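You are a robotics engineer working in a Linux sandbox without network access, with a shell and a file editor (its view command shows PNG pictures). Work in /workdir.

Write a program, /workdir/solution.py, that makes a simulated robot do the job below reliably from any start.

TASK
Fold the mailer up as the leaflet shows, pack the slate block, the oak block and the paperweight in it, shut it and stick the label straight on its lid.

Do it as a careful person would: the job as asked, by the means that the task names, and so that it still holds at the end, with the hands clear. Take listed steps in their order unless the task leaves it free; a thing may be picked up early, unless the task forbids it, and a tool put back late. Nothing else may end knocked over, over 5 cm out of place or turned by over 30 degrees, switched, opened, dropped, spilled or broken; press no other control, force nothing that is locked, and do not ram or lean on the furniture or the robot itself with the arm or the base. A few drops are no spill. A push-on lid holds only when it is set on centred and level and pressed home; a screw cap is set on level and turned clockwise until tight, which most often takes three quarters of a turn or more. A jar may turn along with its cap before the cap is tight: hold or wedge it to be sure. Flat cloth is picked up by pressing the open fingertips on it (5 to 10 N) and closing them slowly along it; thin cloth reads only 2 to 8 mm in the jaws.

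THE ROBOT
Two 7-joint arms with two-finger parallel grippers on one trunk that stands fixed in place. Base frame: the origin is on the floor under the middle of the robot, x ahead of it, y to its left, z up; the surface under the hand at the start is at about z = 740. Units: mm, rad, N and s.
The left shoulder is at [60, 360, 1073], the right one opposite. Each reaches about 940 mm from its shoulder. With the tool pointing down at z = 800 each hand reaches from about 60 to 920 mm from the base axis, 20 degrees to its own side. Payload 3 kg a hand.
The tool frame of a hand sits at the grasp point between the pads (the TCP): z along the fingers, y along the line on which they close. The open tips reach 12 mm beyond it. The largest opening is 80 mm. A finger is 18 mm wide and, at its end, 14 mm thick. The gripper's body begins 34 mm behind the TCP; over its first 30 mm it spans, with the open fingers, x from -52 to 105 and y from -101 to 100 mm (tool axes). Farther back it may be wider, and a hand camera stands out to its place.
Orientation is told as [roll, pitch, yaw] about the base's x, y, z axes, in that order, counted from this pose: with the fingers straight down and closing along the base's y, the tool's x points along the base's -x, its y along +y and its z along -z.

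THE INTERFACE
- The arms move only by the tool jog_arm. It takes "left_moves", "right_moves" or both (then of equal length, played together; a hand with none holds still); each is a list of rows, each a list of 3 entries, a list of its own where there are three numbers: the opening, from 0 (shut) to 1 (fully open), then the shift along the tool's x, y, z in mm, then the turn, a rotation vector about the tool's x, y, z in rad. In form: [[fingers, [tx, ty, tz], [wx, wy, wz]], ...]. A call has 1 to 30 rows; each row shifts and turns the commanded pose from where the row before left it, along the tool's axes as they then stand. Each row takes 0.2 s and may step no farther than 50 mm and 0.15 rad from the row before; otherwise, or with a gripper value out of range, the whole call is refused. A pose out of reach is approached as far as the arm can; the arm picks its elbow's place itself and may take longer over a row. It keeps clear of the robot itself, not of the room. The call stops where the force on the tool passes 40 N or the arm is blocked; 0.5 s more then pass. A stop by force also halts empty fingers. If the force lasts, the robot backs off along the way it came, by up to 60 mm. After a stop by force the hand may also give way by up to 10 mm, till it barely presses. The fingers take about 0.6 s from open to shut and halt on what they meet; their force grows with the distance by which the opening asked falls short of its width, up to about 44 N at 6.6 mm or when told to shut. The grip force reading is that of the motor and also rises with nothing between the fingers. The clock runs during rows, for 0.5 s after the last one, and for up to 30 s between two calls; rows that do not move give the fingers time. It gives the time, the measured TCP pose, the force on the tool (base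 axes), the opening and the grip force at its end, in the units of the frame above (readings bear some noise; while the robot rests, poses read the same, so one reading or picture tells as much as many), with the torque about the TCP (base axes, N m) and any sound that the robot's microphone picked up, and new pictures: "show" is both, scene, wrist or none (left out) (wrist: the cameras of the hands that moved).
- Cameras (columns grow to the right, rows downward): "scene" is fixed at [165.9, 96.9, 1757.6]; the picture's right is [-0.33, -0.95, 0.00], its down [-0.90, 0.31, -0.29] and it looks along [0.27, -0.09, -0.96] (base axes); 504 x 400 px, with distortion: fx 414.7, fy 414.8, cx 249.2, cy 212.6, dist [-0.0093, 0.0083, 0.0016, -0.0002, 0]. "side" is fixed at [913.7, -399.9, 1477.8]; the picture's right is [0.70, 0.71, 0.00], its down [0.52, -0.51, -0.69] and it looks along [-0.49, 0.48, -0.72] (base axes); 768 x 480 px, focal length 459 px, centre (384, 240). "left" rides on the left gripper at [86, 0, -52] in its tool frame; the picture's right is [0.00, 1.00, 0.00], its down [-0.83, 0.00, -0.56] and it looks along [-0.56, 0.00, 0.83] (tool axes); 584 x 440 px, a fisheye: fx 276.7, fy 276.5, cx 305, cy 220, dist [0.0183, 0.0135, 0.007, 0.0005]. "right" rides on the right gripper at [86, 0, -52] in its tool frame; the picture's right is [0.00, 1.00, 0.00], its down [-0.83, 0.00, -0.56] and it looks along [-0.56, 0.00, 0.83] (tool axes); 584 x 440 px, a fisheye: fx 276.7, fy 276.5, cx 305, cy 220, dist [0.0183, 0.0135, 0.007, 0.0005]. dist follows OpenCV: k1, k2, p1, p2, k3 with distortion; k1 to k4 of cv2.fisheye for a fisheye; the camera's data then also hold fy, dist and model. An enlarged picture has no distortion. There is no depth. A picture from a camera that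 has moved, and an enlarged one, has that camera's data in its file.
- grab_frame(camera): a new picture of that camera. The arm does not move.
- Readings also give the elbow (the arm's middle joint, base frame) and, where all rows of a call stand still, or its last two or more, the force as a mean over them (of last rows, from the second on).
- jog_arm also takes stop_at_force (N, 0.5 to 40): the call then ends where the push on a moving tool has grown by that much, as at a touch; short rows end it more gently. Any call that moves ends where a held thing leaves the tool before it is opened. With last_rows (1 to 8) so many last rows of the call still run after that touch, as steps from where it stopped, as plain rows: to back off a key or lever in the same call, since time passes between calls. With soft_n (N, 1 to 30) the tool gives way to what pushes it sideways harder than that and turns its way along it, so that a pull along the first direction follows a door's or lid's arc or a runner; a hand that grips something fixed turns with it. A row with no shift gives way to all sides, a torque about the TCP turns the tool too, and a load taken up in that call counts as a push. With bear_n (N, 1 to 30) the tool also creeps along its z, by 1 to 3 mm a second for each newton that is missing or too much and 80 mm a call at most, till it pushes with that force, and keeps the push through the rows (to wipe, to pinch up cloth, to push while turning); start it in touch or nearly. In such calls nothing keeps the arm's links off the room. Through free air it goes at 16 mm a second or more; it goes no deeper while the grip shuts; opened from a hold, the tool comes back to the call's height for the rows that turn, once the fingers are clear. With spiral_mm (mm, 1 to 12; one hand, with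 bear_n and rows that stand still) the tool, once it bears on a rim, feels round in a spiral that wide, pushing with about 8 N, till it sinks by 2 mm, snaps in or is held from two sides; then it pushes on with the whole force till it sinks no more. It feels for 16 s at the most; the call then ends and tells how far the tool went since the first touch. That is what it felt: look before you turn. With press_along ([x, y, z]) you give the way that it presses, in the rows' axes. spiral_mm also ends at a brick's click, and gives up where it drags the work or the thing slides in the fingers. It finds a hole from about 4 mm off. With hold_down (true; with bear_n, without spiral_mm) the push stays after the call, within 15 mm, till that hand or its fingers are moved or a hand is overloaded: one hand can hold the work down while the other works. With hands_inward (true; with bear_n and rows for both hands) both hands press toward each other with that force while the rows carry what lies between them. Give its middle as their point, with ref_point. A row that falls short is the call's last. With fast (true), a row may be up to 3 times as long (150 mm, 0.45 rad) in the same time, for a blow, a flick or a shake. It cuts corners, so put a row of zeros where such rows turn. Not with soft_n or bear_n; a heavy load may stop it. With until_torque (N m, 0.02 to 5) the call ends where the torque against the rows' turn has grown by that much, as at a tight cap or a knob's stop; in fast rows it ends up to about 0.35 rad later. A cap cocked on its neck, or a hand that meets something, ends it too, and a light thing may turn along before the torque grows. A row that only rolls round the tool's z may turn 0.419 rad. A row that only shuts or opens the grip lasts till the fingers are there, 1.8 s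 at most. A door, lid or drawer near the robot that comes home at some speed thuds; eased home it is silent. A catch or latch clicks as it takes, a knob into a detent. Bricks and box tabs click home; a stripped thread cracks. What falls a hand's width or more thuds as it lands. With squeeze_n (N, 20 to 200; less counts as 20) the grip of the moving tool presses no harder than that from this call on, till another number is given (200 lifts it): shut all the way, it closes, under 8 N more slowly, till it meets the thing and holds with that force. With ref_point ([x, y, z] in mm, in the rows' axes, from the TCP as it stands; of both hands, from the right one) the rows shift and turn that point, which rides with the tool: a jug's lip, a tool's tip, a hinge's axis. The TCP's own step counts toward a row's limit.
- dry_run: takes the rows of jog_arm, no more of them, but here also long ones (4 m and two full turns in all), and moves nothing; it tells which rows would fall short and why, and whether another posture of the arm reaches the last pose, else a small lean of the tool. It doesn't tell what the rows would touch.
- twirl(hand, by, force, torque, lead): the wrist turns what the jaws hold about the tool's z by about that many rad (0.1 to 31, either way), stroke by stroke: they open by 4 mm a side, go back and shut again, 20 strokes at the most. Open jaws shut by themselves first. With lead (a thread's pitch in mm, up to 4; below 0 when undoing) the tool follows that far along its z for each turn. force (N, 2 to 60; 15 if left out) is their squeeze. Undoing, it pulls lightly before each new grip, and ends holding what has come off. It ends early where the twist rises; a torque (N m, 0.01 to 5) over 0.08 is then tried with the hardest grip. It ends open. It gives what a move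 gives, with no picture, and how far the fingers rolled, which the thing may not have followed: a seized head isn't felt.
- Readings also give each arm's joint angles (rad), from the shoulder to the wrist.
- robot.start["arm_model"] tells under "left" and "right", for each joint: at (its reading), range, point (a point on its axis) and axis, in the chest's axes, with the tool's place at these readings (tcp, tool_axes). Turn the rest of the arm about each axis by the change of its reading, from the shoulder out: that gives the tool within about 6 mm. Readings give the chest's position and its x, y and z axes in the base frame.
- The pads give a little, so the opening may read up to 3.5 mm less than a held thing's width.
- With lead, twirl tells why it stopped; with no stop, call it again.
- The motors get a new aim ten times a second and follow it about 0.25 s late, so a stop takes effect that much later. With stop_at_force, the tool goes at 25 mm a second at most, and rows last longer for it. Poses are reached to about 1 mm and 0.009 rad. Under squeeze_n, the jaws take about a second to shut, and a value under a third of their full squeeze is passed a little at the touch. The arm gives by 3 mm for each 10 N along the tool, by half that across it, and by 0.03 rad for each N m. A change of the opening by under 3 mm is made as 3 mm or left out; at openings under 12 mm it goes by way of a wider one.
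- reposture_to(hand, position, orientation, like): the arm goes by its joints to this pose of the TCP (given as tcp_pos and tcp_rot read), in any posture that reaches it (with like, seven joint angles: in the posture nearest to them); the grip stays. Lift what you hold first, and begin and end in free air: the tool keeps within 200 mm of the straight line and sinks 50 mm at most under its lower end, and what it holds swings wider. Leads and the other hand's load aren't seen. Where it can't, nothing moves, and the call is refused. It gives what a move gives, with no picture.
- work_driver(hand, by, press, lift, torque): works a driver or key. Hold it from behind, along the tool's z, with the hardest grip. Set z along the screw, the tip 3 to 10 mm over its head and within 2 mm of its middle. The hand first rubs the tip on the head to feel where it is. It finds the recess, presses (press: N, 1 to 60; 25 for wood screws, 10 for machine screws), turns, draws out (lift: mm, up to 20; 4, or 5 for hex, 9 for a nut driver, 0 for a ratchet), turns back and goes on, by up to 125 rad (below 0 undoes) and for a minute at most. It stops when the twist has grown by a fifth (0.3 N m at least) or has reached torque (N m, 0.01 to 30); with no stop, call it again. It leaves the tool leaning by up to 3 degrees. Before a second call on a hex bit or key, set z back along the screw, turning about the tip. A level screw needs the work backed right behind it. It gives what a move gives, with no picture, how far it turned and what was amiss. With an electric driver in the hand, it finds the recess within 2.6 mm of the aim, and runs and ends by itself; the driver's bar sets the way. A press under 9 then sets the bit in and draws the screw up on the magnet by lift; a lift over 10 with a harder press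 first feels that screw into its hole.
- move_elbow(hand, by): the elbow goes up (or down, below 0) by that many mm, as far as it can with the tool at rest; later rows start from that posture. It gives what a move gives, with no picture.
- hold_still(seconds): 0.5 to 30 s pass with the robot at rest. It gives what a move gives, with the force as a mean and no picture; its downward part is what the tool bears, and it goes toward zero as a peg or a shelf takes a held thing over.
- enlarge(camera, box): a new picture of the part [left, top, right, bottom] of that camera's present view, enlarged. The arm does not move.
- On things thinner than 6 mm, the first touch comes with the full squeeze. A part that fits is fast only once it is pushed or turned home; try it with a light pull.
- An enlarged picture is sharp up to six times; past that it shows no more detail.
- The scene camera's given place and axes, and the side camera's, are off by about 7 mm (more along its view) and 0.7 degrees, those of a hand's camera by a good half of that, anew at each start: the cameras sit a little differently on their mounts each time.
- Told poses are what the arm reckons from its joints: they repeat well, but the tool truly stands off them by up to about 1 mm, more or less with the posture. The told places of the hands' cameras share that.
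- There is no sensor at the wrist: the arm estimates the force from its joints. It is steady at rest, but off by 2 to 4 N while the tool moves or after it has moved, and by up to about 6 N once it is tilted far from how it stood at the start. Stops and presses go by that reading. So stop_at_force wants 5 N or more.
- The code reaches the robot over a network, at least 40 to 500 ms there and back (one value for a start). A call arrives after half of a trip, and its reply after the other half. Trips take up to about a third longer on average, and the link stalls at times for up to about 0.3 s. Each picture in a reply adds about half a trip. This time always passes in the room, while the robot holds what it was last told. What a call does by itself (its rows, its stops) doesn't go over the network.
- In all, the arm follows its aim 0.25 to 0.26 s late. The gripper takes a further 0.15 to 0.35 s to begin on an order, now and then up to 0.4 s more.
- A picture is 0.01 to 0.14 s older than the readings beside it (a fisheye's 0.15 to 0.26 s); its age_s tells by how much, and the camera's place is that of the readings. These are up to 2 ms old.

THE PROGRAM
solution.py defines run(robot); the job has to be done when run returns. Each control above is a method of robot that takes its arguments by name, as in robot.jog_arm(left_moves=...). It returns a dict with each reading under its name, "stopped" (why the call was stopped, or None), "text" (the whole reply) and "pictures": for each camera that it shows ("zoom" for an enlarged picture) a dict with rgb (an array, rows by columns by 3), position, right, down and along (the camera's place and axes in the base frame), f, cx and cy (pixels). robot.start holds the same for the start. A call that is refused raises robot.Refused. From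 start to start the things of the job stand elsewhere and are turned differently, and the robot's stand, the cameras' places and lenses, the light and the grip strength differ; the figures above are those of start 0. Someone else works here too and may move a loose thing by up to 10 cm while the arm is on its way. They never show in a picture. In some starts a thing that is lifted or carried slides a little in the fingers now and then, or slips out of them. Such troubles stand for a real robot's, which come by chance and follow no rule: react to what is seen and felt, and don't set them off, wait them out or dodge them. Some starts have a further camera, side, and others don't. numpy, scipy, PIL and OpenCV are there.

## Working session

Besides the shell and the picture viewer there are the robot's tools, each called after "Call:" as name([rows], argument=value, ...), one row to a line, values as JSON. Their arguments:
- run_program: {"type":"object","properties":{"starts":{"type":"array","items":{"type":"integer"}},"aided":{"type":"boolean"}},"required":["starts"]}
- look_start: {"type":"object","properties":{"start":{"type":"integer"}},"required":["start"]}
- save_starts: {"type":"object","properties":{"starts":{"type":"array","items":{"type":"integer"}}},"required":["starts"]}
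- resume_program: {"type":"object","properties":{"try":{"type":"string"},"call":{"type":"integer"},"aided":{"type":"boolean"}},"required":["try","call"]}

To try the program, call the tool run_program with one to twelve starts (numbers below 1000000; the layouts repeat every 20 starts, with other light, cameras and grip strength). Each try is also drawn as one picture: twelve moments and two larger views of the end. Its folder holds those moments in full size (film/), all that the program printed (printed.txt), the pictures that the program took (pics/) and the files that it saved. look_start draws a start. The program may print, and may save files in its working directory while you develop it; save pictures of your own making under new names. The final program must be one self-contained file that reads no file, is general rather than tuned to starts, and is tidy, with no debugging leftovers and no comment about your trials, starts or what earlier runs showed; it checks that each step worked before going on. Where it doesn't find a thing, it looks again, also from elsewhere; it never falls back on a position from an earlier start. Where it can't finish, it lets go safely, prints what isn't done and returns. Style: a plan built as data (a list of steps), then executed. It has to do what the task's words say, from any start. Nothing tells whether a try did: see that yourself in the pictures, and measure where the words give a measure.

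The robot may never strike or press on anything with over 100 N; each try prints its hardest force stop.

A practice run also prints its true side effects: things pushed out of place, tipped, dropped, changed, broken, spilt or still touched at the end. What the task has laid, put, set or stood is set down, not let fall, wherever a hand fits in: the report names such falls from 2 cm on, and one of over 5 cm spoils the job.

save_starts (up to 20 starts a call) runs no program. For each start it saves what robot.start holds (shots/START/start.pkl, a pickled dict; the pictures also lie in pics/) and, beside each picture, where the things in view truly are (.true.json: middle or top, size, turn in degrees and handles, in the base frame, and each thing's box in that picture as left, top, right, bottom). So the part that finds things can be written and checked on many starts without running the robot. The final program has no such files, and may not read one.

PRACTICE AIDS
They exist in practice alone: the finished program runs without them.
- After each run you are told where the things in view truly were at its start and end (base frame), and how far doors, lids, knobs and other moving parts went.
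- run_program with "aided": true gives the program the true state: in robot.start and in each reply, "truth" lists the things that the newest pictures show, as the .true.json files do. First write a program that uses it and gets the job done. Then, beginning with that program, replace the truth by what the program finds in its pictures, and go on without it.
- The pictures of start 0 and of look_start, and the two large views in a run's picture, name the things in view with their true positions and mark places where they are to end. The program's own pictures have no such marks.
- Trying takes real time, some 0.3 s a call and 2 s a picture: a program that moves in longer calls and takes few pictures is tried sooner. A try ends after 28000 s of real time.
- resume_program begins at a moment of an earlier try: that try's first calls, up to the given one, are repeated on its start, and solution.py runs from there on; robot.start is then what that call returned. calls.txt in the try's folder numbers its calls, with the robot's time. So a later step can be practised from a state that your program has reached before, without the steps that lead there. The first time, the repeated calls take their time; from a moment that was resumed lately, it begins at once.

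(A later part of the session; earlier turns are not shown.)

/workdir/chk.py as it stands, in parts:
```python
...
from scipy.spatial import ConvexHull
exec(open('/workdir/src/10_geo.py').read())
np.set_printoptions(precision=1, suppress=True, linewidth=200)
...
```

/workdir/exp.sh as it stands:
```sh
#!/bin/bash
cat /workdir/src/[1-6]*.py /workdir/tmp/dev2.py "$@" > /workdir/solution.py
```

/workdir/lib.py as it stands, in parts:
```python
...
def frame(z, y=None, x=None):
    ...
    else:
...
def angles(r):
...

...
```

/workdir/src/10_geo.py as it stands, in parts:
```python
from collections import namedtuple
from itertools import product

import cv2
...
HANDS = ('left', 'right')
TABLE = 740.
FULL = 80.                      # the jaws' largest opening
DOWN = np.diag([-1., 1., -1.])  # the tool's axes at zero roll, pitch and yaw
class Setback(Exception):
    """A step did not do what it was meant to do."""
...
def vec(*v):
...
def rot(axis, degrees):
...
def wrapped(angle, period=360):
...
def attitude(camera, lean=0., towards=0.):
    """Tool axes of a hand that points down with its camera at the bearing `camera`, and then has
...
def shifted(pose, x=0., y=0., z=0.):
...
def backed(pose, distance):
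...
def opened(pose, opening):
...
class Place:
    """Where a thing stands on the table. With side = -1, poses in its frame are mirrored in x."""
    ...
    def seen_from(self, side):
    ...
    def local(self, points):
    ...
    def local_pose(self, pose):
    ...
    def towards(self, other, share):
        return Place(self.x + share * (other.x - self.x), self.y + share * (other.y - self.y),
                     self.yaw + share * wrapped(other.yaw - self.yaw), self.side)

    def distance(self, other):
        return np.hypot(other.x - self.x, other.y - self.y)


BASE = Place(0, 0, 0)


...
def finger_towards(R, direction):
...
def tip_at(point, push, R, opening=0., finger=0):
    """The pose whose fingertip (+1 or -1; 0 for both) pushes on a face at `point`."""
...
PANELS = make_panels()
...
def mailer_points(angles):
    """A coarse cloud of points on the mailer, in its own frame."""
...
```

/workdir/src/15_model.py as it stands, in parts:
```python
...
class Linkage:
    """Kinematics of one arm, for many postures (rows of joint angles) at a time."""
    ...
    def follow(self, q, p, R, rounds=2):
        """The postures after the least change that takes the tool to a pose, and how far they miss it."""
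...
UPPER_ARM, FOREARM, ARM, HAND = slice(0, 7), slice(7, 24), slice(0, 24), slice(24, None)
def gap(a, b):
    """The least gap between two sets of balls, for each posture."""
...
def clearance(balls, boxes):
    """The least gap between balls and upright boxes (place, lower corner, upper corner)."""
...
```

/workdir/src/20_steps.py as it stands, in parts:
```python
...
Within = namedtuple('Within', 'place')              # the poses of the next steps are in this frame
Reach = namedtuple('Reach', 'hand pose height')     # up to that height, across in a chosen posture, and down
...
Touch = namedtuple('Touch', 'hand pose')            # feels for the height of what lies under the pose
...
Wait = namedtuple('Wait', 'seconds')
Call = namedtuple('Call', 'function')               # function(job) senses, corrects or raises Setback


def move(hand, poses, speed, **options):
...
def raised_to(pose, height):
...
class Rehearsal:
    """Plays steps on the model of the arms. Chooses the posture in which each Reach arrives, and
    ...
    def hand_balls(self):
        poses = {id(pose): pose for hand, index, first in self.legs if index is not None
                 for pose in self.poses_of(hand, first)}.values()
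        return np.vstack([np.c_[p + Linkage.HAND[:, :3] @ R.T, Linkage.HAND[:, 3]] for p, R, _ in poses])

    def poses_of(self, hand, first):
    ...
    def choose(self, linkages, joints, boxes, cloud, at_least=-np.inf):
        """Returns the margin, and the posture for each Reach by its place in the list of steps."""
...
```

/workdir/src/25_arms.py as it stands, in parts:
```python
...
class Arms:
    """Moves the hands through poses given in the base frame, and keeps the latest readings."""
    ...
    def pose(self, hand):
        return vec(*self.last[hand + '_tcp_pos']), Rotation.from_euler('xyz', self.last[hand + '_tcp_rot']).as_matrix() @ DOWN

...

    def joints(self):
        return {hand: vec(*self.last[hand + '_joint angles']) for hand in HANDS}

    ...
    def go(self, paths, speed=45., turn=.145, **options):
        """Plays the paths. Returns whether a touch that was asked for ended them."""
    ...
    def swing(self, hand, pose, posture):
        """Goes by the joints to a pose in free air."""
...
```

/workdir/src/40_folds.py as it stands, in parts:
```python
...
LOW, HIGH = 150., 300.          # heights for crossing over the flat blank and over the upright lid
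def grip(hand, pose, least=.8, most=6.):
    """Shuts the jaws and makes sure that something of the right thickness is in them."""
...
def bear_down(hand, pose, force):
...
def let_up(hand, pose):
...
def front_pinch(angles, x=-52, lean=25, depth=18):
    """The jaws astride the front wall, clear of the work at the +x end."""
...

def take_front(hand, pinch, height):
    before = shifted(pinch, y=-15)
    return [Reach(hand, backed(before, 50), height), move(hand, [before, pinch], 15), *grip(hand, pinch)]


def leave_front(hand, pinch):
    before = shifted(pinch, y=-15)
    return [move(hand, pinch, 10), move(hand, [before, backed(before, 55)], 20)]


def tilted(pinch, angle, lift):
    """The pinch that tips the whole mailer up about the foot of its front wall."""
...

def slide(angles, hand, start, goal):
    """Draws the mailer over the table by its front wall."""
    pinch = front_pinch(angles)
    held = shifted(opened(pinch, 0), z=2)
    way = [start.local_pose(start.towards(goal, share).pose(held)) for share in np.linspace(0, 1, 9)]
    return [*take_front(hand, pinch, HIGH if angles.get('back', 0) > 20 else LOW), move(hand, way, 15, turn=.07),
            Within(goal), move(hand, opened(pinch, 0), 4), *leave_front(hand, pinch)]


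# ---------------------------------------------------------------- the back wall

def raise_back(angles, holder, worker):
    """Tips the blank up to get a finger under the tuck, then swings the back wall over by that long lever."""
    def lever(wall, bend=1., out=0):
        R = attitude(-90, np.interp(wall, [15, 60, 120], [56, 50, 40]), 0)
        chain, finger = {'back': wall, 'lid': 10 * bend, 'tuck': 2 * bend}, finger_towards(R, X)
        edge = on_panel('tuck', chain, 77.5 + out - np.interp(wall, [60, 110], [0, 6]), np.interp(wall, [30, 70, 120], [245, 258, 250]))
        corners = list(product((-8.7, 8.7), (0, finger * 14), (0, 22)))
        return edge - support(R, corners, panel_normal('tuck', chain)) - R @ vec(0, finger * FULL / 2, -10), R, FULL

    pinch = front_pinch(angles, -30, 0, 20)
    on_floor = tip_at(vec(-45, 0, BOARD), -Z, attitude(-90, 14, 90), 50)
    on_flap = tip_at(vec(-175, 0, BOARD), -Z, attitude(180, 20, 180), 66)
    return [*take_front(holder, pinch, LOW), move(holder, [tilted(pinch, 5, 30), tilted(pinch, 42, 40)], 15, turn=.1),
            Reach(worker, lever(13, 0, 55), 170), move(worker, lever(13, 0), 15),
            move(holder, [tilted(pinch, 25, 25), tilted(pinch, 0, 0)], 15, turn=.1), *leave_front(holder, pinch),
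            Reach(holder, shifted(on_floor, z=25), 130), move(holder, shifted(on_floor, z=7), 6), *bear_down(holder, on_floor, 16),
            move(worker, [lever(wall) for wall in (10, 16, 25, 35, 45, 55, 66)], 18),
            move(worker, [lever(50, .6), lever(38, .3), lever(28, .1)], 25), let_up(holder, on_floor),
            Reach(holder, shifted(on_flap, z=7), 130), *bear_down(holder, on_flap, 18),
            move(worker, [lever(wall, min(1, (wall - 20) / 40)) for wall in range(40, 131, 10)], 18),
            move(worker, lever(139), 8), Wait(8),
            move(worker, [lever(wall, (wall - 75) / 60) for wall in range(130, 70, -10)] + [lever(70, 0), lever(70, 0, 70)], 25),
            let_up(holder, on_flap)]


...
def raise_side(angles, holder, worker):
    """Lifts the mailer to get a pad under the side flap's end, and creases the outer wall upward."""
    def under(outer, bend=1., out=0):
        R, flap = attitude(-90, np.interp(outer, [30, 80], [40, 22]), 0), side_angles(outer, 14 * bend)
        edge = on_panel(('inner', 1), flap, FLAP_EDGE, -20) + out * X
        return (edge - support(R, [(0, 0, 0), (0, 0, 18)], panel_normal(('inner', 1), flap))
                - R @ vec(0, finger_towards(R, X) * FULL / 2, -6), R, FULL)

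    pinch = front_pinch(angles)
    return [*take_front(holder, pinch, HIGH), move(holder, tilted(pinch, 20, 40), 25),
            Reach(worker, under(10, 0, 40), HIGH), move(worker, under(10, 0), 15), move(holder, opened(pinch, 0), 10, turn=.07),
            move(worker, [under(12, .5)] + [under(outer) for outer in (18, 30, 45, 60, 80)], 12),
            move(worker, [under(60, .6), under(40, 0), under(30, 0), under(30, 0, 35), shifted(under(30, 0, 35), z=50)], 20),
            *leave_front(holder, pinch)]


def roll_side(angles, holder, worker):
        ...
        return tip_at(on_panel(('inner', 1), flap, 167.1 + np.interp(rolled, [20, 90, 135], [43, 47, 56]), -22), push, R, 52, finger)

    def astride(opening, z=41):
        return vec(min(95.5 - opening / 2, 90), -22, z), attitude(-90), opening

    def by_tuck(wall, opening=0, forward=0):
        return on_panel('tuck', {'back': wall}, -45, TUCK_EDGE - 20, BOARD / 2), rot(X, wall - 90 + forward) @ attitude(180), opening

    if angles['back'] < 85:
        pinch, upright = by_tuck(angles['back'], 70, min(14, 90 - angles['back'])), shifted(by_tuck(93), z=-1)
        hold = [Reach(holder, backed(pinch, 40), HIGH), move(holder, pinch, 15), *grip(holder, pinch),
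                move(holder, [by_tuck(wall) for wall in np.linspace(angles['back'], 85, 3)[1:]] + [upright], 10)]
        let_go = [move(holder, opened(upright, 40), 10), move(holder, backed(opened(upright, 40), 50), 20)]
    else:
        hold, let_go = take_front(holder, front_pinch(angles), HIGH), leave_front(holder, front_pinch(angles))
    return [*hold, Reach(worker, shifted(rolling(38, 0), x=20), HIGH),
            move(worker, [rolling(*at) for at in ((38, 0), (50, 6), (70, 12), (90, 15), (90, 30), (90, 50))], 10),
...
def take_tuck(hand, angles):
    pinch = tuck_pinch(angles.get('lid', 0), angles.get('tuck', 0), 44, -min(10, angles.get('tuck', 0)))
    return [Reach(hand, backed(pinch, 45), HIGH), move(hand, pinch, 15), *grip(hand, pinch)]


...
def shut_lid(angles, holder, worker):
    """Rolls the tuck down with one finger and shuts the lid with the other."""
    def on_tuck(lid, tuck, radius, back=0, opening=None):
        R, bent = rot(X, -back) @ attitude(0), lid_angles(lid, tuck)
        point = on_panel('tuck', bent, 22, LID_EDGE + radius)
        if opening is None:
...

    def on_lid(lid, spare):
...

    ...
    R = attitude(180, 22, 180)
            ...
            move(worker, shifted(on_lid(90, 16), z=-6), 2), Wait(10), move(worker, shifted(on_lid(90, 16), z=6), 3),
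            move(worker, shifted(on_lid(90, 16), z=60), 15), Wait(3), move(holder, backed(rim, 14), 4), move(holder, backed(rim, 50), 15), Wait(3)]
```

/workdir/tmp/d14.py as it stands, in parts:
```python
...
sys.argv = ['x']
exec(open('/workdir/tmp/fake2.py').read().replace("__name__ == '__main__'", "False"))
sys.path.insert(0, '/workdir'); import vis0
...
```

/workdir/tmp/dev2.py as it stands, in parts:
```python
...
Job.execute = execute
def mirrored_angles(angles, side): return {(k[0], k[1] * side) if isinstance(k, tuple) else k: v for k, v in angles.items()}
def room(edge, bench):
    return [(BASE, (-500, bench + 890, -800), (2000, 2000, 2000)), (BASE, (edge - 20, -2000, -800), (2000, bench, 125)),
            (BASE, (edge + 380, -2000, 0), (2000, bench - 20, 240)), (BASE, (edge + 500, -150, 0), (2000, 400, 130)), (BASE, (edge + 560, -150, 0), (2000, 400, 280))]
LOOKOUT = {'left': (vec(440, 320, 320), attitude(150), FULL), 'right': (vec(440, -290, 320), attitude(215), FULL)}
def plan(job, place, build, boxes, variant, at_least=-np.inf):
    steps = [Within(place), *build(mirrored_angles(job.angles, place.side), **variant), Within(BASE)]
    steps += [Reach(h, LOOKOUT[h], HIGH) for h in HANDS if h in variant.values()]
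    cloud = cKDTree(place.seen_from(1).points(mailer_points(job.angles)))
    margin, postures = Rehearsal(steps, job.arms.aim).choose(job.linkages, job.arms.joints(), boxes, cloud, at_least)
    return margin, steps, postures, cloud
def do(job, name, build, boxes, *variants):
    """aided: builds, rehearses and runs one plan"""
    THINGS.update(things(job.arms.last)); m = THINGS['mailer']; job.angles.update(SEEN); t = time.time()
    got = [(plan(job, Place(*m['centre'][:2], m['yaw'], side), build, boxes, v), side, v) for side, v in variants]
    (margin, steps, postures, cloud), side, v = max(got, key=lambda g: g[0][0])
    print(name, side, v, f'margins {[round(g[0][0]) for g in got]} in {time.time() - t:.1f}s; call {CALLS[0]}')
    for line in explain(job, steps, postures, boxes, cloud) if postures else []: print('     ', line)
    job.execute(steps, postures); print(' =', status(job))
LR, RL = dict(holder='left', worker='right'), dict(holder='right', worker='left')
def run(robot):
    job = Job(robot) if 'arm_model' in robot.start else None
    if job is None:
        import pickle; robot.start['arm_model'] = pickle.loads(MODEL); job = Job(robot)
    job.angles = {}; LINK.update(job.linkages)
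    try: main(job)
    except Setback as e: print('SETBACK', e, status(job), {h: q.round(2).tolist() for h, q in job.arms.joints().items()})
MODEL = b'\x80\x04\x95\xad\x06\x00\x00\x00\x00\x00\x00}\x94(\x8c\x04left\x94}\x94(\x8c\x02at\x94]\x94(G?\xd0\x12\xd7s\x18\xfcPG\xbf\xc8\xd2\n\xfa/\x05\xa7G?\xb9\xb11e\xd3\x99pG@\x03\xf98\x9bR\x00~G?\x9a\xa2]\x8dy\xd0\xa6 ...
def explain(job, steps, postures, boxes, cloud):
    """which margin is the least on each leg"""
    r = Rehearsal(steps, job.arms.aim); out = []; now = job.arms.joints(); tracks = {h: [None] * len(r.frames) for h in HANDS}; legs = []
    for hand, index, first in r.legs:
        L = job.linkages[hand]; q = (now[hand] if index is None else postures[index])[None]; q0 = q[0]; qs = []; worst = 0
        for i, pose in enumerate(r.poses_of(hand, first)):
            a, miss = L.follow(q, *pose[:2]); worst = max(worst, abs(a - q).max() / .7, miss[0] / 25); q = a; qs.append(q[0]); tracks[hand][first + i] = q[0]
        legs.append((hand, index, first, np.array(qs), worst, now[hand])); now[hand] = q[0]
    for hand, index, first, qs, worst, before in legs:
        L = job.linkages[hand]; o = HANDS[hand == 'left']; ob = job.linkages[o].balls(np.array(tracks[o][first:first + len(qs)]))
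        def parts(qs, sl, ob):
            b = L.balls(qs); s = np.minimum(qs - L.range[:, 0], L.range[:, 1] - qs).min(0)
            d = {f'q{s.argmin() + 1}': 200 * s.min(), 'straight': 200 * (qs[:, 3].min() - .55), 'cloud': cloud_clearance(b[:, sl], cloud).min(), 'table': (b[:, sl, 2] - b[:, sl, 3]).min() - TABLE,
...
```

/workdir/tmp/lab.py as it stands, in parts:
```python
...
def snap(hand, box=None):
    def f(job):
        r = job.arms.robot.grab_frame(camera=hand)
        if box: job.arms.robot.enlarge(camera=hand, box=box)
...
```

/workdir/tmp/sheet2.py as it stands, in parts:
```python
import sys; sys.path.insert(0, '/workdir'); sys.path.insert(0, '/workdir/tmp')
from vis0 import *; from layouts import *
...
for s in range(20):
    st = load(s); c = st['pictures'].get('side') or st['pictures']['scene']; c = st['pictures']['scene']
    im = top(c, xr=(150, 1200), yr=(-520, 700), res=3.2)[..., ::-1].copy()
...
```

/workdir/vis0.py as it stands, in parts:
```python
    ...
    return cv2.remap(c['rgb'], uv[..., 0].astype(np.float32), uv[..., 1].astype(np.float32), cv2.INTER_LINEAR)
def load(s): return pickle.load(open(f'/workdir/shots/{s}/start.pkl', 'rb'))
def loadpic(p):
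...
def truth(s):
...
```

```bash
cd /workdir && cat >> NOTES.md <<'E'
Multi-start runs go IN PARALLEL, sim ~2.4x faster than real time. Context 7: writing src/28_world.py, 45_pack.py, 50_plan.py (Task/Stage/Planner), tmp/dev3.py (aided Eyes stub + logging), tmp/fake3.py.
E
cp -r src old/src_v2
python3 - <<'E'
import re
p='/workdir/src/10_geo.py'; s=open(p).read()
s=s.replace("from collections import namedtuple\nfrom itertools import product\n","from collections import Counter, namedtuple\nfrom dataclasses import dataclass, replace\nfrom functools import partial\nfrom itertools import product\n")
s=s.replace('''    def distance(self, other):
        return np.hypot(other.x - self.x, other.y - self.y)
''','''    def distance(self, other):
        return np.hypot(other.x - self.x, other.y - self.y)

    def turn_to(self, other, period=360):
        return wrapped(other.yaw - self.yaw, period)
''').replace("self.yaw + share * wrapped(other.yaw - self.yaw), self.side)","self.yaw + share * self.turn_to(other), self.side)")
s=s.rstrip()+'''


def mirrored_angles(angles, side):
    return {(name[0], name[1] * side) if isinstance(name, tuple) else name: angle for name, angle in angles.items()}


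# ---------------------------------------------------------------- the other things

BLOCKS = {'slate block': (70, 34, 16), 'oak block': (56, 44, 16), 'paperweight': (52, 40, 18)}
LABEL_WIDTH, LABEL_LENGTH, FEEDER_TOP = 60., 85., 75.
TABLE_WIDTH = 890.


def rectangle(length, width):
    return np.array([(1, 1), (-1, 1), (-1, -1), (1, -1)]) * (length / 2, width / 2)


def block_box(name, place):
    length, width, height = BLOCKS[name]
    return place, (-length / 2, -width / 2, 0), (length / 2, width / 2, height)


@dataclass
class World:
    """What is known of the table and of the things on it."""
    mailer: Place
    angles: dict        # how far each panel is folded
    blocks: dict        # the places of those that are not yet packed
    feeder: Place       # of the label on it, whose free end points along -y
    edge: float         # x of the table's near edge
    bench: float        # y of the edge of the bench on the right
    leaflet: float      # x of the leaflet's foot
    labelled: bool = False

    def folded(self, angles):
        return replace(self, angles={**self.angles, **angles})

    def locked(self, end):
        return self.angles['outer', end] > 75 and self.angles['rim', end] + self.angles['inner', end] > 165

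    def fixtures(self):
        """Boxes round the wall, the bench and what stands on it, the leaflet and the feeder."""
        far = 2000
        return [(BASE, (-far, self.bench + TABLE_WIDTH, -far), (far, far, far)),
                (BASE, (self.edge - 20, -far, -far), (far, self.bench, 125)),
                (BASE, (self.edge + 380, -far, 0), (far, self.bench - 20, 240)),
                (BASE, (self.leaflet, -180, 0), (far, 400, 130)),
                (BASE, (self.leaflet + 60, -180, 0), (far, 400, 280)),
                (self.feeder, (-60, -18, 0), (60, 100, FEEDER_TOP))]
'''
open(p,'w').write(s+'\n\n')

p='/workdir/src/20_steps.py'; s=open(p).read()
s=s.replace('''Call = namedtuple('Call', 'function')               # function(job) senses, corrects or raises Setback
''','''Call = namedtuple('Call', 'function')               # function(job) senses, corrects or raises Setback
PutBack = namedtuple('PutBack', 'hand steps')       # from here on, how this hand sets its load down after a setback
''')
s=s.replace('''        poses = {id(pose): pose for hand, index, first in self.legs if index is not None
                 for pose in self.poses_of(hand, first)}.values()
        return np.vstack([np.c_[p + Linkage.HAND[:, :3] @ R.T, Linkage.HAND[:, 3]] for p, R, _ in poses])
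''','''        """Balls that cover all the room which the hands take up on their way."""
        poses = {id(pose): pose for hand, index, first in self.legs if index is not None
                 for pose in self.poses_of(hand, first)}.values()
        swept = []
        for p, R, opening in poses:
            balls = Linkage.HAND.copy()
            balls[-4:, 1] *= (opening / 2 + 7) / 47
            swept.append(np.c_[p + balls[:, :3] @ R.T, balls[:, 3]])
        return np.vstack(swept)
''')
open(p,'w').write(s)

p='/workdir/src/40_folds.py'; s=open(p).read()
s=s.replace('''def take_front(hand, pinch, height):
    before = shifted(pinch, y=-15)
    return [Reach(hand, backed(before, 50), height), move(hand, [before, pinch], 15), *grip(hand, pinch)]


def leave_front(hand, pinch):
    before = shifted(pinch, y=-15)
    return [move(hand, pinch, 10), move(hand, [before, backed(before, 55)], 20)]
''','''def take_front(hand, pinch, height):
    before = shifted(pinch, y=-15)
    return [Reach(hand, backed(before, 50), height), move(hand, [before, pinch], 15), *grip(hand, pinch)]


def leave_front(hand, pinch):
    before = shifted(pinch, y=-15)
    return [move(hand, pinch, 10), move(hand, [before, backed(before, 55)], 20)]
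''')
a=s.index('def slide('); b=s.index('# ---------------------------------------------------------------- the back wall')
s=s[:a]+'''def tip_up(hand, pinch, *tilts):
    return [PutBack(hand, [move(hand, opened(pinch, 0), 10, turn=.07)]),
            move(hand, [tilted(pinch, *tilt) for tilt in tilts], 15, turn=.1)]


def slide(world, side, holder, way):
    """Draws the mailer over the table by its front wall, through these places."""
    pinch = front_pinch(world.angles)
    path = [BASE.local_pose(place.seen_from(side).pose(shifted(opened(pinch, 0), z=2))) for place in way]
    return [Within(world.mailer.seen_from(side)), *take_front(holder, pinch, HIGH if world.angles['back'] > 20 else LOW),
            Within(BASE), move(holder, path, 15, turn=.07),
            Within(way[-1].seen_from(side)), move(holder, opened(pinch, 0), 4), *leave_front(holder, pinch)]


'''+s[b:]
s=s.replace("return [*take_front(holder, pinch, LOW), move(holder, [tilted(pinch, 5, 30), tilted(pinch, 42, 40)], 15, turn=.1),",
            "return [*take_front(holder, pinch, LOW), *tip_up(holder, pinch, (5, 30), (42, 40)),")
s=s.replace("return [*take_front(holder, pinch, HIGH), move(holder, tilted(pinch, 20, 40), 25),","return [*take_front(holder, pinch, HIGH), *tip_up(holder, pinch, (20, 40)),")
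s=s.replace("    if angles['back'] < 85:","    if angles['outer', -1] < 75:")
s=s.replace("""move(worker, shifted(on_lid(90, 16), z=60), 15), Wait(3), move(holder, backed(rim, 14), 4), move(holder, backed(rim, 50), 15), Wait(3)]""",
"""move(worker, shifted(on_lid(90, 16), z=60), 15), move(holder, backed(rim, 14), 4), move(holder, backed(rim, 50), 15)]""")
s=s.replace("angles.get('lid', 0), angles.get('tuck', 0), 44, -min(10, angles.get('tuck', 0))","angles['lid'], angles['tuck'], 44, -min(10, angles['tuck'])")
open(p,'w').write(s.rstrip()+'\n\n\n')
E
cat > src/45_pack.py <<'E'
# ================================================================ plans for the blocks and the label

CARRY = 140.        # the height at which a block is carried: the hand then clears the lid's wings
ON_RIMS = 35.5      # the height of the hand when its palm lies on the side walls

# The hand is too wide to let a block go nearer than 28 mm to a side wall, so the second one pushes the first aside.
# name: (how far the fingertips reach down its sides, where along the floor it goes down and then where it is left)
PACKING = {'slate block': (8, [-39]), 'oak block': (6, [18, -12]), 'paperweight': (8, [36])}


def block_grasp(world, name, camera):
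    """The jaws across the block, opened as far as its neighbours allow."""
    place, (_, width, height) = world.blocks[name], BLOCKS[name]
    others = [block_box(*other) for other in world.blocks.items() if other[0] != name]
    for spare in (24, 18, 12, 8):
        fingers = place.points([(x, y * (width / 2 + spare / 2 + 14), 8) for x in (-9, 0, 9) for y in (-1, 1)])
        if clearance(np.c_[fingers, np.zeros(len(fingers))], others) > 4:
            break
    return vec(0, 0, height + 12 - PACKING[name][0]), attitude(camera), width + spare


def at_height(pose, z, opening=None):
    return vec(*pose[0][:2], z), pose[1], pose[2] if opening is None else opening


def set_block_down(hand, grasp):
    held = opened(grasp, 0)
    return [move(hand, [at_height(held, CARRY), shifted(held, z=25)], 25), move(hand, shifted(held, z=6), 8), Touch(hand, held),
            move(hand, shifted(held, z=.5), 2), move(hand, shifted(grasp, z=.5), 2), move(hand, shifted(grasp, z=40), 15)]


def take_block(world, name, hand, camera):
    place, grasp, width = world.blocks[name], block_grasp(world, name, camera), BLOCKS[name][1]
    return [Within(place), Reach(hand, at_height(grasp, CARRY), HIGH), Call(lambda job: job.glance_at_block(hand, name)),
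            move(hand, shifted(grasp, z=25), 30), move(hand, grasp, 6), *grip(hand, grasp, width - 4, width + 2),
            PutBack(hand, [Within(place), *set_block_down(hand, grasp)]), move(hand, at_height(grasp, CARRY, 0), 20)]


def park_block(world, name, hand, camera, spot):
    return [*take_block(world, name, hand, camera), Within(spot), *set_block_down(hand, block_grasp(world, name, camera))]


def pack_block(world, name, hand, camera):
    """Carries a block round the upright lid and lowers it as far as the hand goes in."""
    def inside(x, z, opening=0):
        return vec(x, -6, z), attitude(-90), opening

    def is_on_rims(job):
        if abs(job.offset[hand][2]) > 3:
            raise Setback(f'the {name} did not go in')

    stops, (x, y, _) = PACKING[name][1], world.mailer.local(world.blocks[name].origin)
    beside = np.copysign(max(abs(x), 230), x)
    detour = [(vec(beside, -6, CARRY), attitude(-90), 0)] if y > -6 else []
    return [*take_block(world, name, hand, camera), Within(world.mailer),
            move(hand, detour + [inside(stops[0], CARRY), inside(stops[0], 105)], 25),
            move(hand, inside(stops[0], ON_RIMS + 8), 8), Touch(hand, inside(stops[0], ON_RIMS)), Call(is_on_rims),
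            move(hand, [inside(x, ON_RIMS + 1.5) for x in stops], 4),
            move(hand, inside(stops[-1], ON_RIMS + 1.5, BLOCKS[name][1] + 5), 4),
            move(hand, inside(stops[-1], 110, BLOCKS[name][1] + 5), 15)]


LABEL_GRIP = rot(X, 45) @ attitude(0)


def peel_label(hand):
    """The lower pad bends the label's free end up along its arc, so that the jaws can shut on it clear of the feeder."""
    def pad(y, z, opening):
        lower = LABEL_GRIP @ vec(0, finger_towards(LABEL_GRIP, -Z) * opening / 2, -3)
        return vec(0, y - LABEL_LENGTH / 2, FEEDER_TOP + z) - lower, LABEL_GRIP, opening

    return [Reach(hand, pad(-40, 30, 30), 200), move(hand, [pad(-40, -5, 30), pad(0, -5, 30)], 8),
            move(hand, [pad(*at, 30) for at in ((0, 2), (1.5, 9), (6, 18))], 2), *grip(hand, pad(6, 18, 30), 0, 1.5),
            move(hand, pad(40, 85, 0), 4), move(hand, pad(0, 150, 0), 15)]


def lay_label(hand, presser, x):
    """Lowers the label far end first, pins that end, lets the near end go and presses it on all over."""
    def held(slope, length, opening=0):
        along = vec(0, -np.cos(np.radians(slope)), np.sin(np.radians(slope)))
        return vec(x, 42, 69.5) + length * along + 3 * LABEL_GRIP[:, 2], LABEL_GRIP, opening

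    def dab(y):
        return tip_at(vec(x, y, 68 + .03 * y), -Z, attitude(90, 10, 90), 16)

    pin, parted = tip_at(vec(x, 26, 69), -Z, attitude(90, 45, 90), 16), shifted(held(18, 82, 16), 0, 5.6, 5.6)
    dabs = [step for y in (2, -15, -32, 19, 35)
            for step in (move(presser, shifted(dab(y), z=7), 10), *bear_down(presser, dab(y), 9), move(presser, shifted(dab(y), z=7), 5))]
    return [Reach(hand, shifted(held(49, 85), z=30), 200),
            move(hand, [held(*at) for at in ((49, 85), (44, 85), (35, 84.5), (25, 83), (18, 82))], 4),
            Reach(presser, backed(pin, 40), 200), move(presser, shifted(pin, z=8), 8), *bear_down(presser, pin, 10),
            move(hand, parted, 4), move(hand, shifted(parted, y=-32), 2), move(hand, backed(shifted(parted, y=-36), 90), 15),
            let_up(presser, pin), move(presser, backed(pin, 120), 25), Within(BASE), Reach(hand, REST[hand], HIGH)], dabs


def stick_label(world, side, worker, holder):
    laying, dabs = lay_label(worker, holder, 15 * side)
    box = Within(world.mailer.seen_from(side))
    return [Within(world.feeder.seen_from(side)), *peel_label(worker), box, *laying, box, *dabs]


REST = {'left': (vec(430, 320, 320), attitude(150), FULL), 'right': (vec(430, -290, 320), attitude(215), FULL)}


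E
cat > src/50_plan.py <<'E'
# ================================================================ the job, as a list of tasks

Task = namedtuple('Task', 'name done build ways result')    # build(world, **way) gives its steps
Stage = namedtuple('Stage', 'site tasks')                   # tasks for which the mailer stands in one place, best near `site`
Plan = namedtuple('Plan', 'name margin steps postures reach outcome')


def fold(name, done, build, ways, result):
    def in_place(world, side, **way):
        return [Within(world.mailer.seen_from(side)), *build(mirrored_angles(world.angles, side), **way)]
    return Task(name, done, in_place, ways, lambda world: world.folded(result))


def past(least, *panels):
    return lambda world: all(world.angles[panel] >= least for panel in panels)


def at_end(*ends):
    """The hand on the side of that end works there, and the other one holds."""
    return [dict(side=end, holder=HANDS[end < 0], worker=HANDS[end > 0]) for end in ends]


def any_way(**choices):
    return [dict(side=side, holder=holder, worker=worker, **dict(zip(choices, values)))
            for values in product(*choices.values()) for side in (1, -1) for holder, worker in (HANDS, HANDS[::-1])]


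def side_wall(name, end):
    ears, outer = [('front ear', end), ('back ear', end)], ('outer', end)
    square = dict.fromkeys([*ears, outer, ('rim', end), ('inner', end)], 90)
    return [fold(f'fold the {name} ears in', past(68, *ears), fold_ears, at_end(end), dict.fromkeys(ears, 87)),
            fold(f'raise the {name} side', past(22, outer), raise_side, at_end(end), {outer: 38}),
            fold(f'roll the {name} side in', lambda world: world.locked(end), roll_side, at_end(end), {**square, 'front': 89, 'back': 89})]


def packing(name):
    def without(world):
        return replace(world, blocks={other: place for other, place in world.blocks.items() if other != name})
    return Task(f'pack the {name}', lambda world: name not in world.blocks, partial(pack_block, name=name), GRASPS, without)


GRASPS = [dict(hand=hand, camera=camera) for hand in ('right', 'left') for camera in (0, 180)]
WINGS = ('wing', 1), ('wing', -1)

JOB = [
    Stage(None, [
        fold('loosen the front wall', past(7, 'front'), loosen_front, any_way(turn=(0, 25, -25)), {'front': 14}),
        fold('raise the front wall', past(68, 'front'), raise_front, any_way(turn=(0, 25), skew=(1, -1)), {'front': 80})]),
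    Stage((460, 0), [
        fold('raise the back wall', past(55, 'back'), raise_back, at_end(1, -1), {'back': 75})]),
    Stage((470, 60), side_wall('right', 1)),
    Stage((480, 20), side_wall('left', -1)),
    Stage((490, 25), [packing(name) for name in BLOCKS]),
    Stage((490, 25), [
        fold('crease the tuck', past(25, 'tuck'), crease_tuck,
             [dict(side=1, holder='right', worker='left'), dict(side=-1, holder='left', worker='right')], {'tuck': 42}),
        fold('crease the lid', past(17, 'lid'), crease_lid,
             [dict(side=1, worker='left'), dict(side=-1, worker='right')], {'lid': 35, 'tuck': 36}),
        fold('crease the left wing', past(20, WINGS[1]), crease_wing, at_end(-1), {WINGS[1]: 34, 'lid': 28}),
        fold('crease the right wing', past(20, WINGS[0]), crease_wing, at_end(1), {WINGS[0]: 34, 'lid': 26}),
        fold('put the wings in', past(75, *WINGS), put_wings_in, at_end(1), {**dict.fromkeys(WINGS, 88), 'lid': 39, 'tuck': 40}),
        fold('shut the lid', past(84, 'lid'), shut_lid, at_end(-1, 1), {'lid': 91, 'tuck': 90}),
        Task('stick the label on', lambda world: world.labelled, stick_label, any_way(), lambda world: replace(world, labelled=True))]),
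]


# ================================================================ choosing where and how to do a task

def lookout(hand, target):
    """A pose, clear of the work, from which the hand's camera sees the target."""
    position = REST[hand][0]
    away = position[:2] - (target.x, target.y)
    bearing = np.degrees(np.arctan2(away[1], away[0]))
    slant = np.degrees(np.arctan2(np.linalg.norm(away) + 86, position[2] + 30))
    return position, attitude(bearing, max(0, slant - 27), bearing), FULL


def as_balls(points):
    return np.c_[points, np.zeros(len(points))]


class Planner:
    GOOD, FAIR = 20., 11.       # margins, in mm

    def __init__(self, arms, linkages):
        self.arms, self.linkages = arms, linkages
        self.chosen = {}        # for each stage, the site last chosen and its margin

    def rehearse(self, world, task, way, at_least):
        outcome = task.result(world)
        steps = task.build(world, **way)
        used = {step.hand for step in steps if isinstance(step, Reach)}
        steps += [Within(BASE), *[Reach(hand, lookout(hand, outcome.mailer), HIGH) for hand in HANDS if hand in used]]
        rehearsal, fixtures = Rehearsal(steps, self.arms.aim), world.fixtures()
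        reach = rehearsal.hand_balls()
        margin, postures = clearance(reach, fixtures) + 14, None
        if margin > at_least:
            cloud = cKDTree(world.mailer.points(mailer_points(world.angles)))
            arm_margin, postures = rehearsal.choose(self.linkages, self.arms.joints(), fixtures, cloud, at_least)
            margin = min(margin, arm_margin)
        return Plan(task.name, margin, steps, postures, reach, outcome)

    def best_way(self, world, task, at_least=-60.):
        """The first way of doing a task that keeps a good margin, or else the best one; None if none is above `at_least`."""
        best = None
        for way in task.ways:
            plan = self.rehearse(world, task, way, at_least)
            if plan.postures and plan.margin > at_least:
                best, at_least = plan, plan.margin
                if plan.margin >= self.GOOD + 5:
                    break
        return best

    def all_in_turn(self, world, tasks, at_least):
        plans = []
        for task in tasks:
            plans.append(self.best_way(world, task, at_least))
            if not plans[-1]:
                return None
            world = plans[-1].outcome
        return plans

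    @staticmethod
    def free_room(world, places):
        """The least room round the mailer in these places, where its floor has to be on the table."""
        points, floor = mailer_points(world.angles), np.c_[rectangle(186, 103), np.zeros(4)]
        outline = np.vstack([place.points(points) for place in places])
        nearest = min(place.points(floor)[:, 0].min() for place in places)
        return min(clearance(as_balls(outline), world.fixtures()), nearest - world.edge, outline[:, 0].min() - 190)

    def sites(self, world, stage):
        x, y = max(stage.site[0], world.edge + 75), stage.site[1]
        offsets = sorted(product(range(-120, 121, 30), range(-90, 91, 30), (0, -12, 12)),
                         key=lambda offset: np.linalg.norm(np.multiply(offset, (1, 1.2, 5))))
        sites = [Place(x + dx, y + dy, turn - 90) for dx, dy, turn in offsets]
        return [site for site in sites if self.free_room(world, [site]) > 15][:40]

    def route(self, world, goal):
        """Places through which the mailer can be drawn to the goal."""
        def through(*places):
            legs = zip(places, places[1:])
            return [a.towards(b, share) for a, b in legs
                    for share in np.linspace(0, 1, 2 + int(max(a.distance(b) / 25, abs(a.turn_to(b)) / 7)))[1:]]

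        start = world.mailer
        needed = min(15, self.free_room(world, [start]) - 1)
        ways = [through(start, goal)]
        if self.free_room(world, ways[0]) < needed:
            middle = start.towards(goal, .5)
            ways += [through(start, Place(middle.x + dx, middle.y + dy, start.towards(goal, share).yaw), goal)
                     for dx, dy, share in product(range(-100, 101, 50), range(-100, 101, 50), (0, .5, 1))]
        return max(ways, key=lambda way: min(self.free_room(world, way), needed) - .1 * len(way))

    def choose_site(self, world, stage, tasks):
        """Where the mailer is to stand for these tasks, and their plans there."""
        movable = stage.site and world.angles['lid'] < 15
        here = self.all_in_turn(world, tasks if movable else tasks[:1], -60)
        site, plans, margin = world.mailer, here, min(plan.margin for plan in here) + 8 if here else -60
        if not movable or margin >= self.FAIR + 8 and self.free_room(world, [site]) > 0:
            return site, plans
        known, good = self.chosen.get(id(stage), (None, self.GOOD))
        for other in [known] * bool(known) + self.sites(world, stage):
            if margin >= good:
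                break
            there = self.all_in_turn(replace(world, mailer=other), tasks, margin)
            if there:
                site, plans, margin = other, there, min(plan.margin for plan in there)
        if site is not world.mailer:
            self.chosen[id(stage)] = site, min(self.GOOD, margin - 3)
        return site, plans

    def parking(self, world, name, busy):
        """A plan that takes a block out of the room that is needed."""
        others = [block_box(*other) for other in world.blocks.items() if other[0] != name]
        grid = [Place(x, y, 0) for x in np.arange(world.edge + 60, world.leaflet - 40, 30) for y in np.arange(world.bench + 80, 300, 30)]

        def merit(spot):
            ball = np.r_[spot.origin + 10 * Z, 40][None]
            return (3 * min(gap(ball, busy), clearance(ball, others + world.fixtures()) - 15, 25)
                    + .3 * min(spot.distance(world.mailer), 330) - .1 * spot.distance(world.blocks[name]))

        plans = []
        for spot, yaw in product(sorted(grid, key=merit)[:-9:-1], (0, 90)):
            spot = Place(spot.x, spot.y, yaw)
            plan = self.best_way(world, Task(f'move the {name} aside', None, partial(park_block, name=name, spot=spot), GRASPS,
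                                             lambda before: replace(before, blocks={**before.blocks, name: spot})))
            plans += [plan] * bool(plan)
            if plan and plan.margin >= self.FAIR:
                break
        return max(plans, key=lambda plan: plan.margin, default=None)

    def next_plan(self, world, stage):
        """What to do next for this stage: clear a block away, slide the mailer, or its next task."""
        tasks = [task for task in stage.tasks if not task.done(world)]
        site, plans = self.choose_site(world, stage, tasks)
        if not plans:
            return None
        way = [world.mailer]
        if site is not world.mailer:
            way += self.route(world, site)
            ways = [dict(side=side, holder=holder) for side, holder in ((1, 'left'), (-1, 'right'), (1, 'right'), (-1, 'left'))]
            plans.insert(0, self.best_way(world, Task('slide the mailer', None, partial(slide, way=way[1:]), ways,
                                                      lambda before: replace(before, mailer=site))))
            if not plans[0]:
                return None
        points = mailer_points(world.angles)
        busy = as_balls(np.vstack([place.points(points[points[:, 2] < 35]) for place in way]))
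        if not tasks[0].name.startswith('pack'):
            busy = np.vstack([busy, *[plan.reach[plan.reach[:, 2] - plan.reach[:, 3] < TABLE + 35] for plan in plans]])
        elif site is world.mailer:
            return plans[0]
        for name, place in world.blocks.items():
            if clearance(busy, [block_box(name, place)]) < (8 if len(way) == 1 else 14):
                return self.parking(world, name, busy)
        return plans[0]


E
cat > src/60_job.py <<'E'
# ================================================================ carrying plans out

class Job:
    ATTEMPTS = 5

    def __init__(self, robot):
        self.arms = Arms(robot)
        self.linkages = {hand: Linkage(robot.start, hand) for hand in HANDS}
        self.planner, self.eyes = Planner(self.arms, self.linkages), Eyes(self.arms, self.linkages)
        self.world, self.frame, self.posture, self.put_backs = None, BASE, None, {}
        self.offset, self.tare = ({hand: np.zeros(3) for hand in HANDS} for _ in range(2))

    def undone(self):
        return [(stage, task) for stage in JOB for task in stage.tasks if not self.world or not task.done(self.world)]

    def work(self):
        """Looks, does the first task that is not yet done, and looks again, till none is left."""
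        self.world, attempts = self.eyes.survey(self), Counter()
        while self.undone():
            stage, task = self.undone()[0]
            plan = self.planner.next_plan(self.world, stage)
            if not plan:
                raise Setback(f'found no way to {task.name}')
            attempts[task.name, plan.name] += 1
            if attempts[task.name, plan.name] > self.ATTEMPTS:
                raise Setback(f'could not {plan.name}')
            try:
                self.execute(plan.steps, plan.postures)
                expected = plan.outcome
            except Setback:
                self.let_go()
                expected = None
            self.go_to_lookouts()
            self.world = self.eyes.look(self, self.world, plan.outcome, expected)

    def execute(self, steps, postures=None):
        self.put_backs = {}
        for index, step in enumerate(steps):
            self.posture = postures and postures.get(index)
            getattr(self, type(step).__name__.lower())(*step)

    def let_go(self):
        """Draws the empty hands back, sets down what the others hold, and draws them back too."""
        def withdraw(hand):
            clear = backed(opened(self.arms.aim[hand], max(self.arms.aim[hand][2], min(self.arms.width(hand) + 8, FULL))), 0)
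            for pose, speed in ((clear, 5), (backed(clear, 60), 10), (raised_to(backed(clear, 60), HIGH), 25)):
                self.arms.go({hand: [pose]}, speed)

        loaded = {hand: (frame, steps) for hand, (frame, steps) in self.put_backs.items() if self.arms.holds(hand)}
        for hand in sorted(HANDS, key=self.arms.holds):
            for _ in range(3):
                try:
                    if hand in loaded:
                        self.frame, steps = loaded.pop(hand)
                        self.execute([move(hand, self.frame.local_pose(self.arms.aim[hand]), 1)][:0] + steps)
                    if self.arms.aim[hand][0][2] < TABLE + HIGH - 1:
                        withdraw(hand)
                    break
                except Setback:
                    continue

    def go_to(self, poses):
        steps = [Within(BASE), *[Reach(hand, pose, HIGH) for hand, pose in poses.items()]]
        fixtures = self.world.fixtures() if self.world else []
        postures = Rehearsal(steps, self.arms.aim).choose(self.linkages, self.arms.joints(), fixtures, cKDTree(np.zeros((1, 3))))[1]
        if not postures:
            raise Setback('a hand could not get out of the way')
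        self.execute(steps, postures)

    def go_to_lookouts(self):
        poses = {hand: lookout(hand, self.world.mailer) for hand in HANDS}
        astray = {hand: pose for hand, pose in poses.items() if np.linalg.norm(self.arms.aim[hand][0] - BASE.points(pose[0])) > 20}
        if astray:
            self.go_to(astray)

    # ------------------------------------------------------------ one method for each kind of step

    def within(self, place):
        self.frame = place

    def reach(self, hand, pose, height):
        goal, now = self.frame.pose(pose), self.arms.aim[hand]
        self.offset[hand] = np.zeros(3)
        if now[0][2] < TABLE + height - 1:
            self.arms.go({hand: [raised_to(now, height)]})
        self.arms.swing(hand, raised_to(goal, height), self.posture)
        if goal[0][2] < TABLE + height - 1 or abs(goal[2] - now[2]) > 1:
            easing = [shifted(goal, z=z) for z in (60, 35, 15, 0) if z == 0 or goal[0][2] + z < TABLE + height]
            self.arms.go({hand: [raised_to(goal, height), *easing]})

    def move(self, paths, speed, options=()):
        return self.arms.go({hand: [self.frame.pose(shifted(pose, *self.offset[hand])) for pose in path]
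                             for hand, path in paths.items()}, speed, **dict(options))

    def touch(self, hand, pose):
        self.tare[hand] = self.push(hand)
        if not self.move({hand: [shifted(pose, z=-8)]}, 2.5, {'stop_at_force': 5}):
            raise Setback(f'the {hand} hand felt nothing under it')
        self.offset[hand][2] = self.frame.local(self.arms.pose(hand)[0])[2] - pose[0][2]

    def press(self, hand, force):
        for _ in range(3):
            lack = force - self.push(hand) @ -Z
            if lack > 3:
                self.arms.go({hand: [shifted(self.arms.aim[hand], z=-min(lack / 2.8, 7))]}, 2)

    def wait(self, seconds):
        self.arms.call('hold_still', seconds=seconds)

    def call(self, function):
        function(self)

    def putback(self, hand, steps):
        self.put_backs[hand] = self.frame, steps

    # ------------------------------------------------------------ for the steps that sense

    def push(self, hand):
        return self.arms.push(hand) @ self.frame.axes

    def glance_at_block(self, hand, name):
        """Looks at the block from just above it, and aims at where it is now."""
        seen = self.eyes.block_under(hand, name, self.frame)
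        if not seen or seen.distance(self.frame) > 12 or abs(self.frame.turn_to(seen)) > 12:
            raise Setback(f'the {name} is not where it was')
        self.frame = seen


def run(robot):
    job = Job(robot)
    try:
        job.work()
    except Setback as setback:
        job.let_go()
        print(f'Stopped: {setback}. Not done:', ', '.join(task.name for _, task in job.undone()))
E
python3 - <<'E'
p='/workdir/src/25_arms.py'; s=open(p).read()
s=s.replace('''    def joints(self):''','''    def holds(self, hand):
        return self.aim[hand][2] == 0 and self.width(hand) > .8

    def joints(self):''')
open(p,'w').write(s)
p='/workdir/src/60_job.py'; s=open(p).read()
s=s.replace("self.execute([move(hand, self.frame.local_pose(self.arms.aim[hand]), 1)][:0] + steps)","self.execute(steps)")
s=s.replace("clear = backed(opened(self.arms.aim[hand], max(self.arms.aim[hand][2], min(self.arms.width(hand) + 8, FULL))), 0)","clear = opened(self.arms.aim[hand], max(self.arms.aim[hand][2], min(self.arms.width(hand) + 8, FULL)))")
s=s.replace("self.posture = postures and postures.get(index)","self.posture = postures.get(index) if postures else None")
open(p,'w').write(s)
E
python3 - <<'E'
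src=open('/workdir/tmp/dev2.py').read()
model=[l for l in src.split('\n') if l.startswith('MODEL =')][0]
explain=src[src.index('def explain('):]
open('/workdir/tmp/model.py','w').write(model+'\n'+explain+'\n')
E
cat > tmp/dev3.py <<'E'

# ---------------------------------------------------------------- development harness (logging)
np.set_printoptions(precision=1, suppress=True, linewidth=200)
import time, pickle
def things(r):
    t = r.get('truth') or []
    if isinstance(t, dict): t = t['things']
    return {x['name']: x for x in t}
SHORT = {'left':'l','right':'r','front':'F','back':'B','wall':'','ear':'e','outer':'O','inner':'I','top':'T','lid':'L','wing':'w','tuck':'K','flap':'','mailer':''}
KEY = {'F': 'front', 'B': 'back', 'L': 'lid', 'K': 'tuck'}
for c, s in (('r', 1), ('l', -1)):
    KEY.update({c + 'Fe': ('front ear', s), c + 'Be': ('back ear', s), c + 'O': ('outer', s), c + 'T': ('rim', s), c + 'I': ('inner', s), c + 'Lw': ('wing', s)})
YEK = {v: k for k, v in KEY.items()}
def short(r): return {''.join(SHORT.get(w, w) for w in n.split()): x['now'] for n, x in things(r).items() if 'now' in x and n.startswith('mailer')}
def brief(a): return ' '.join(f'{YEK[k]}={v:.0f}' for k, v in a.items() if k in YEK and abs(v) > 2.5 and not (abs(v - 90) < 4 and isinstance(k, tuple) and k[0] != 'wing' and a.get(('inner', k[1]), 0) > 80 and k[0] != 'inner'))
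def pl(p): return f'({p.x:.0f},{p.y:.0f},{wrapped(p.yaw):.0f})' if p else None
LOG = open('log.txt', 'w')
def log(*a): print(*a, file=LOG, flush=True)
def say(*a): print(*a); log(*a)
_call = Arms.call
CALLS, LINK, SEEN, THINGS, STEP = [0], {}, {}, {}, ['']
def call(self, name, **kw):
    before = self.joints(); poses = {h: self.pose(h) for h in HANDS}; CALLS[0] += 1
    _call(self, name, **kw); SEEN.update({KEY[k]: v for k, v in short(self.last).items()}); THINGS.update(things(self.last))
    for h in HANDS:
        q = np.array(kw['like']) if kw.get('hand') == h and 'like' in kw else None
        if kw.get(h + '_moves') and not self.last['stopped']:
            (p, R), q = poses[h], before[h]
            for o, d, w in kw[h + '_moves']:
                p = p + R @ d; R = R @ Rotation.from_rotvec(w).as_matrix(); q = LINK[h].follow(q[None], p, R)[0][0]
        if q is not None and abs(q - self.joints()[h]).max() > .3:
            log(f"   DEVIATES {self.last['t']} {name} {h} from {before[h].round(2).tolist()} model {q.round(2).tolist()} real {self.joints()[h].round(2).tolist()}")
    notes = [l for l in self.last['text'].split('\n') if not l.startswith(('t:', 'left_', 'right_', 'chest', 'stopped in', 'left joints', 'right joints', 'truth', 'picture', 'stops so far')) and l.strip()]
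    m = things(self.last).get('mailer', {})
    log(f"  {CALLS[0]} {STEP[0]} {name[:4]} t={self.last['t']:.0f} [{brief({KEY[k]: v for k, v in short(self.last).items()})}] m{np.round(m.get('centre', [0])).astype(int).tolist()},{m.get('yaw')},{m.get('tilt')} "
        + ' '.join(f"{h[0]}{np.round(self.push(h)).astype(int).tolist()}w{self.width(h):.0f}" for h in HANDS) + (' NOTE ' + ' / '.join(notes)[:200] if notes else ''))
Arms.call = call
def execute(self, steps, postures=None):
    self.put_backs = {}
    for index, step in enumerate(steps):
        self.posture = postures.get(index) if postures else None; STEP[0] = f'{index}{type(step).__name__[0]}'
        try: getattr(self, type(step).__name__.lower())(*step)
        except Setback as e:
            say(f'   SETBACK call {CALLS[0]} step {STEP[0]}: {str(e)[:150]}'); raise
Job.execute = execute
_rehearse, _next = Planner.rehearse, Planner.next_plan
WAYS = {}
def rehearse(self, world, task, way, at_least):
    plan = _rehearse(self, world, task, way, at_least); WAYS[id(plan.steps)] = ','.join(str(v)[:1] if isinstance(v, str) else str(v) for v in way.values()); WAYS['n'] = WAYS.get('n', 0) + 1; return plan
def next_plan(self, world, stage):
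    t = time.process_time(); WAYS.clear(); plan = _next(self, world, stage)
    if plan:
        to = pl(plan.outcome.mailer) if plan.name.startswith('slide') else [pl(p) for n, p in plan.outcome.blocks.items() if n in plan.name] if 'aside' in plan.name else ''
        say(f"{CALLS[0]} t={self.arms.last['t']:.0f} {pl(world.mailer)} [{brief(world.angles)}] > {plan.name} {to} {WAYS[id(plan.steps)]} m={plan.margin:.0f} ({WAYS['n']}r {time.process_time() - t:.0f}s)")
        if plan.margin < 18:
            class J: arms, linkages = self.arms, self.linkages
            for line in explain(J, plan.steps, plan.postures, world.fixtures(), cKDTree(world.mailer.points(mailer_points(world.angles)))): log('      ', line)
            log('       hands vs boxes', [round(float(clearance(plan.reach, [b]))) for b in world.fixtures()])
    return plan
Planner.rehearse, Planner.next_plan = rehearse, next_plan
_init = Job.__init__
def init(self, robot):
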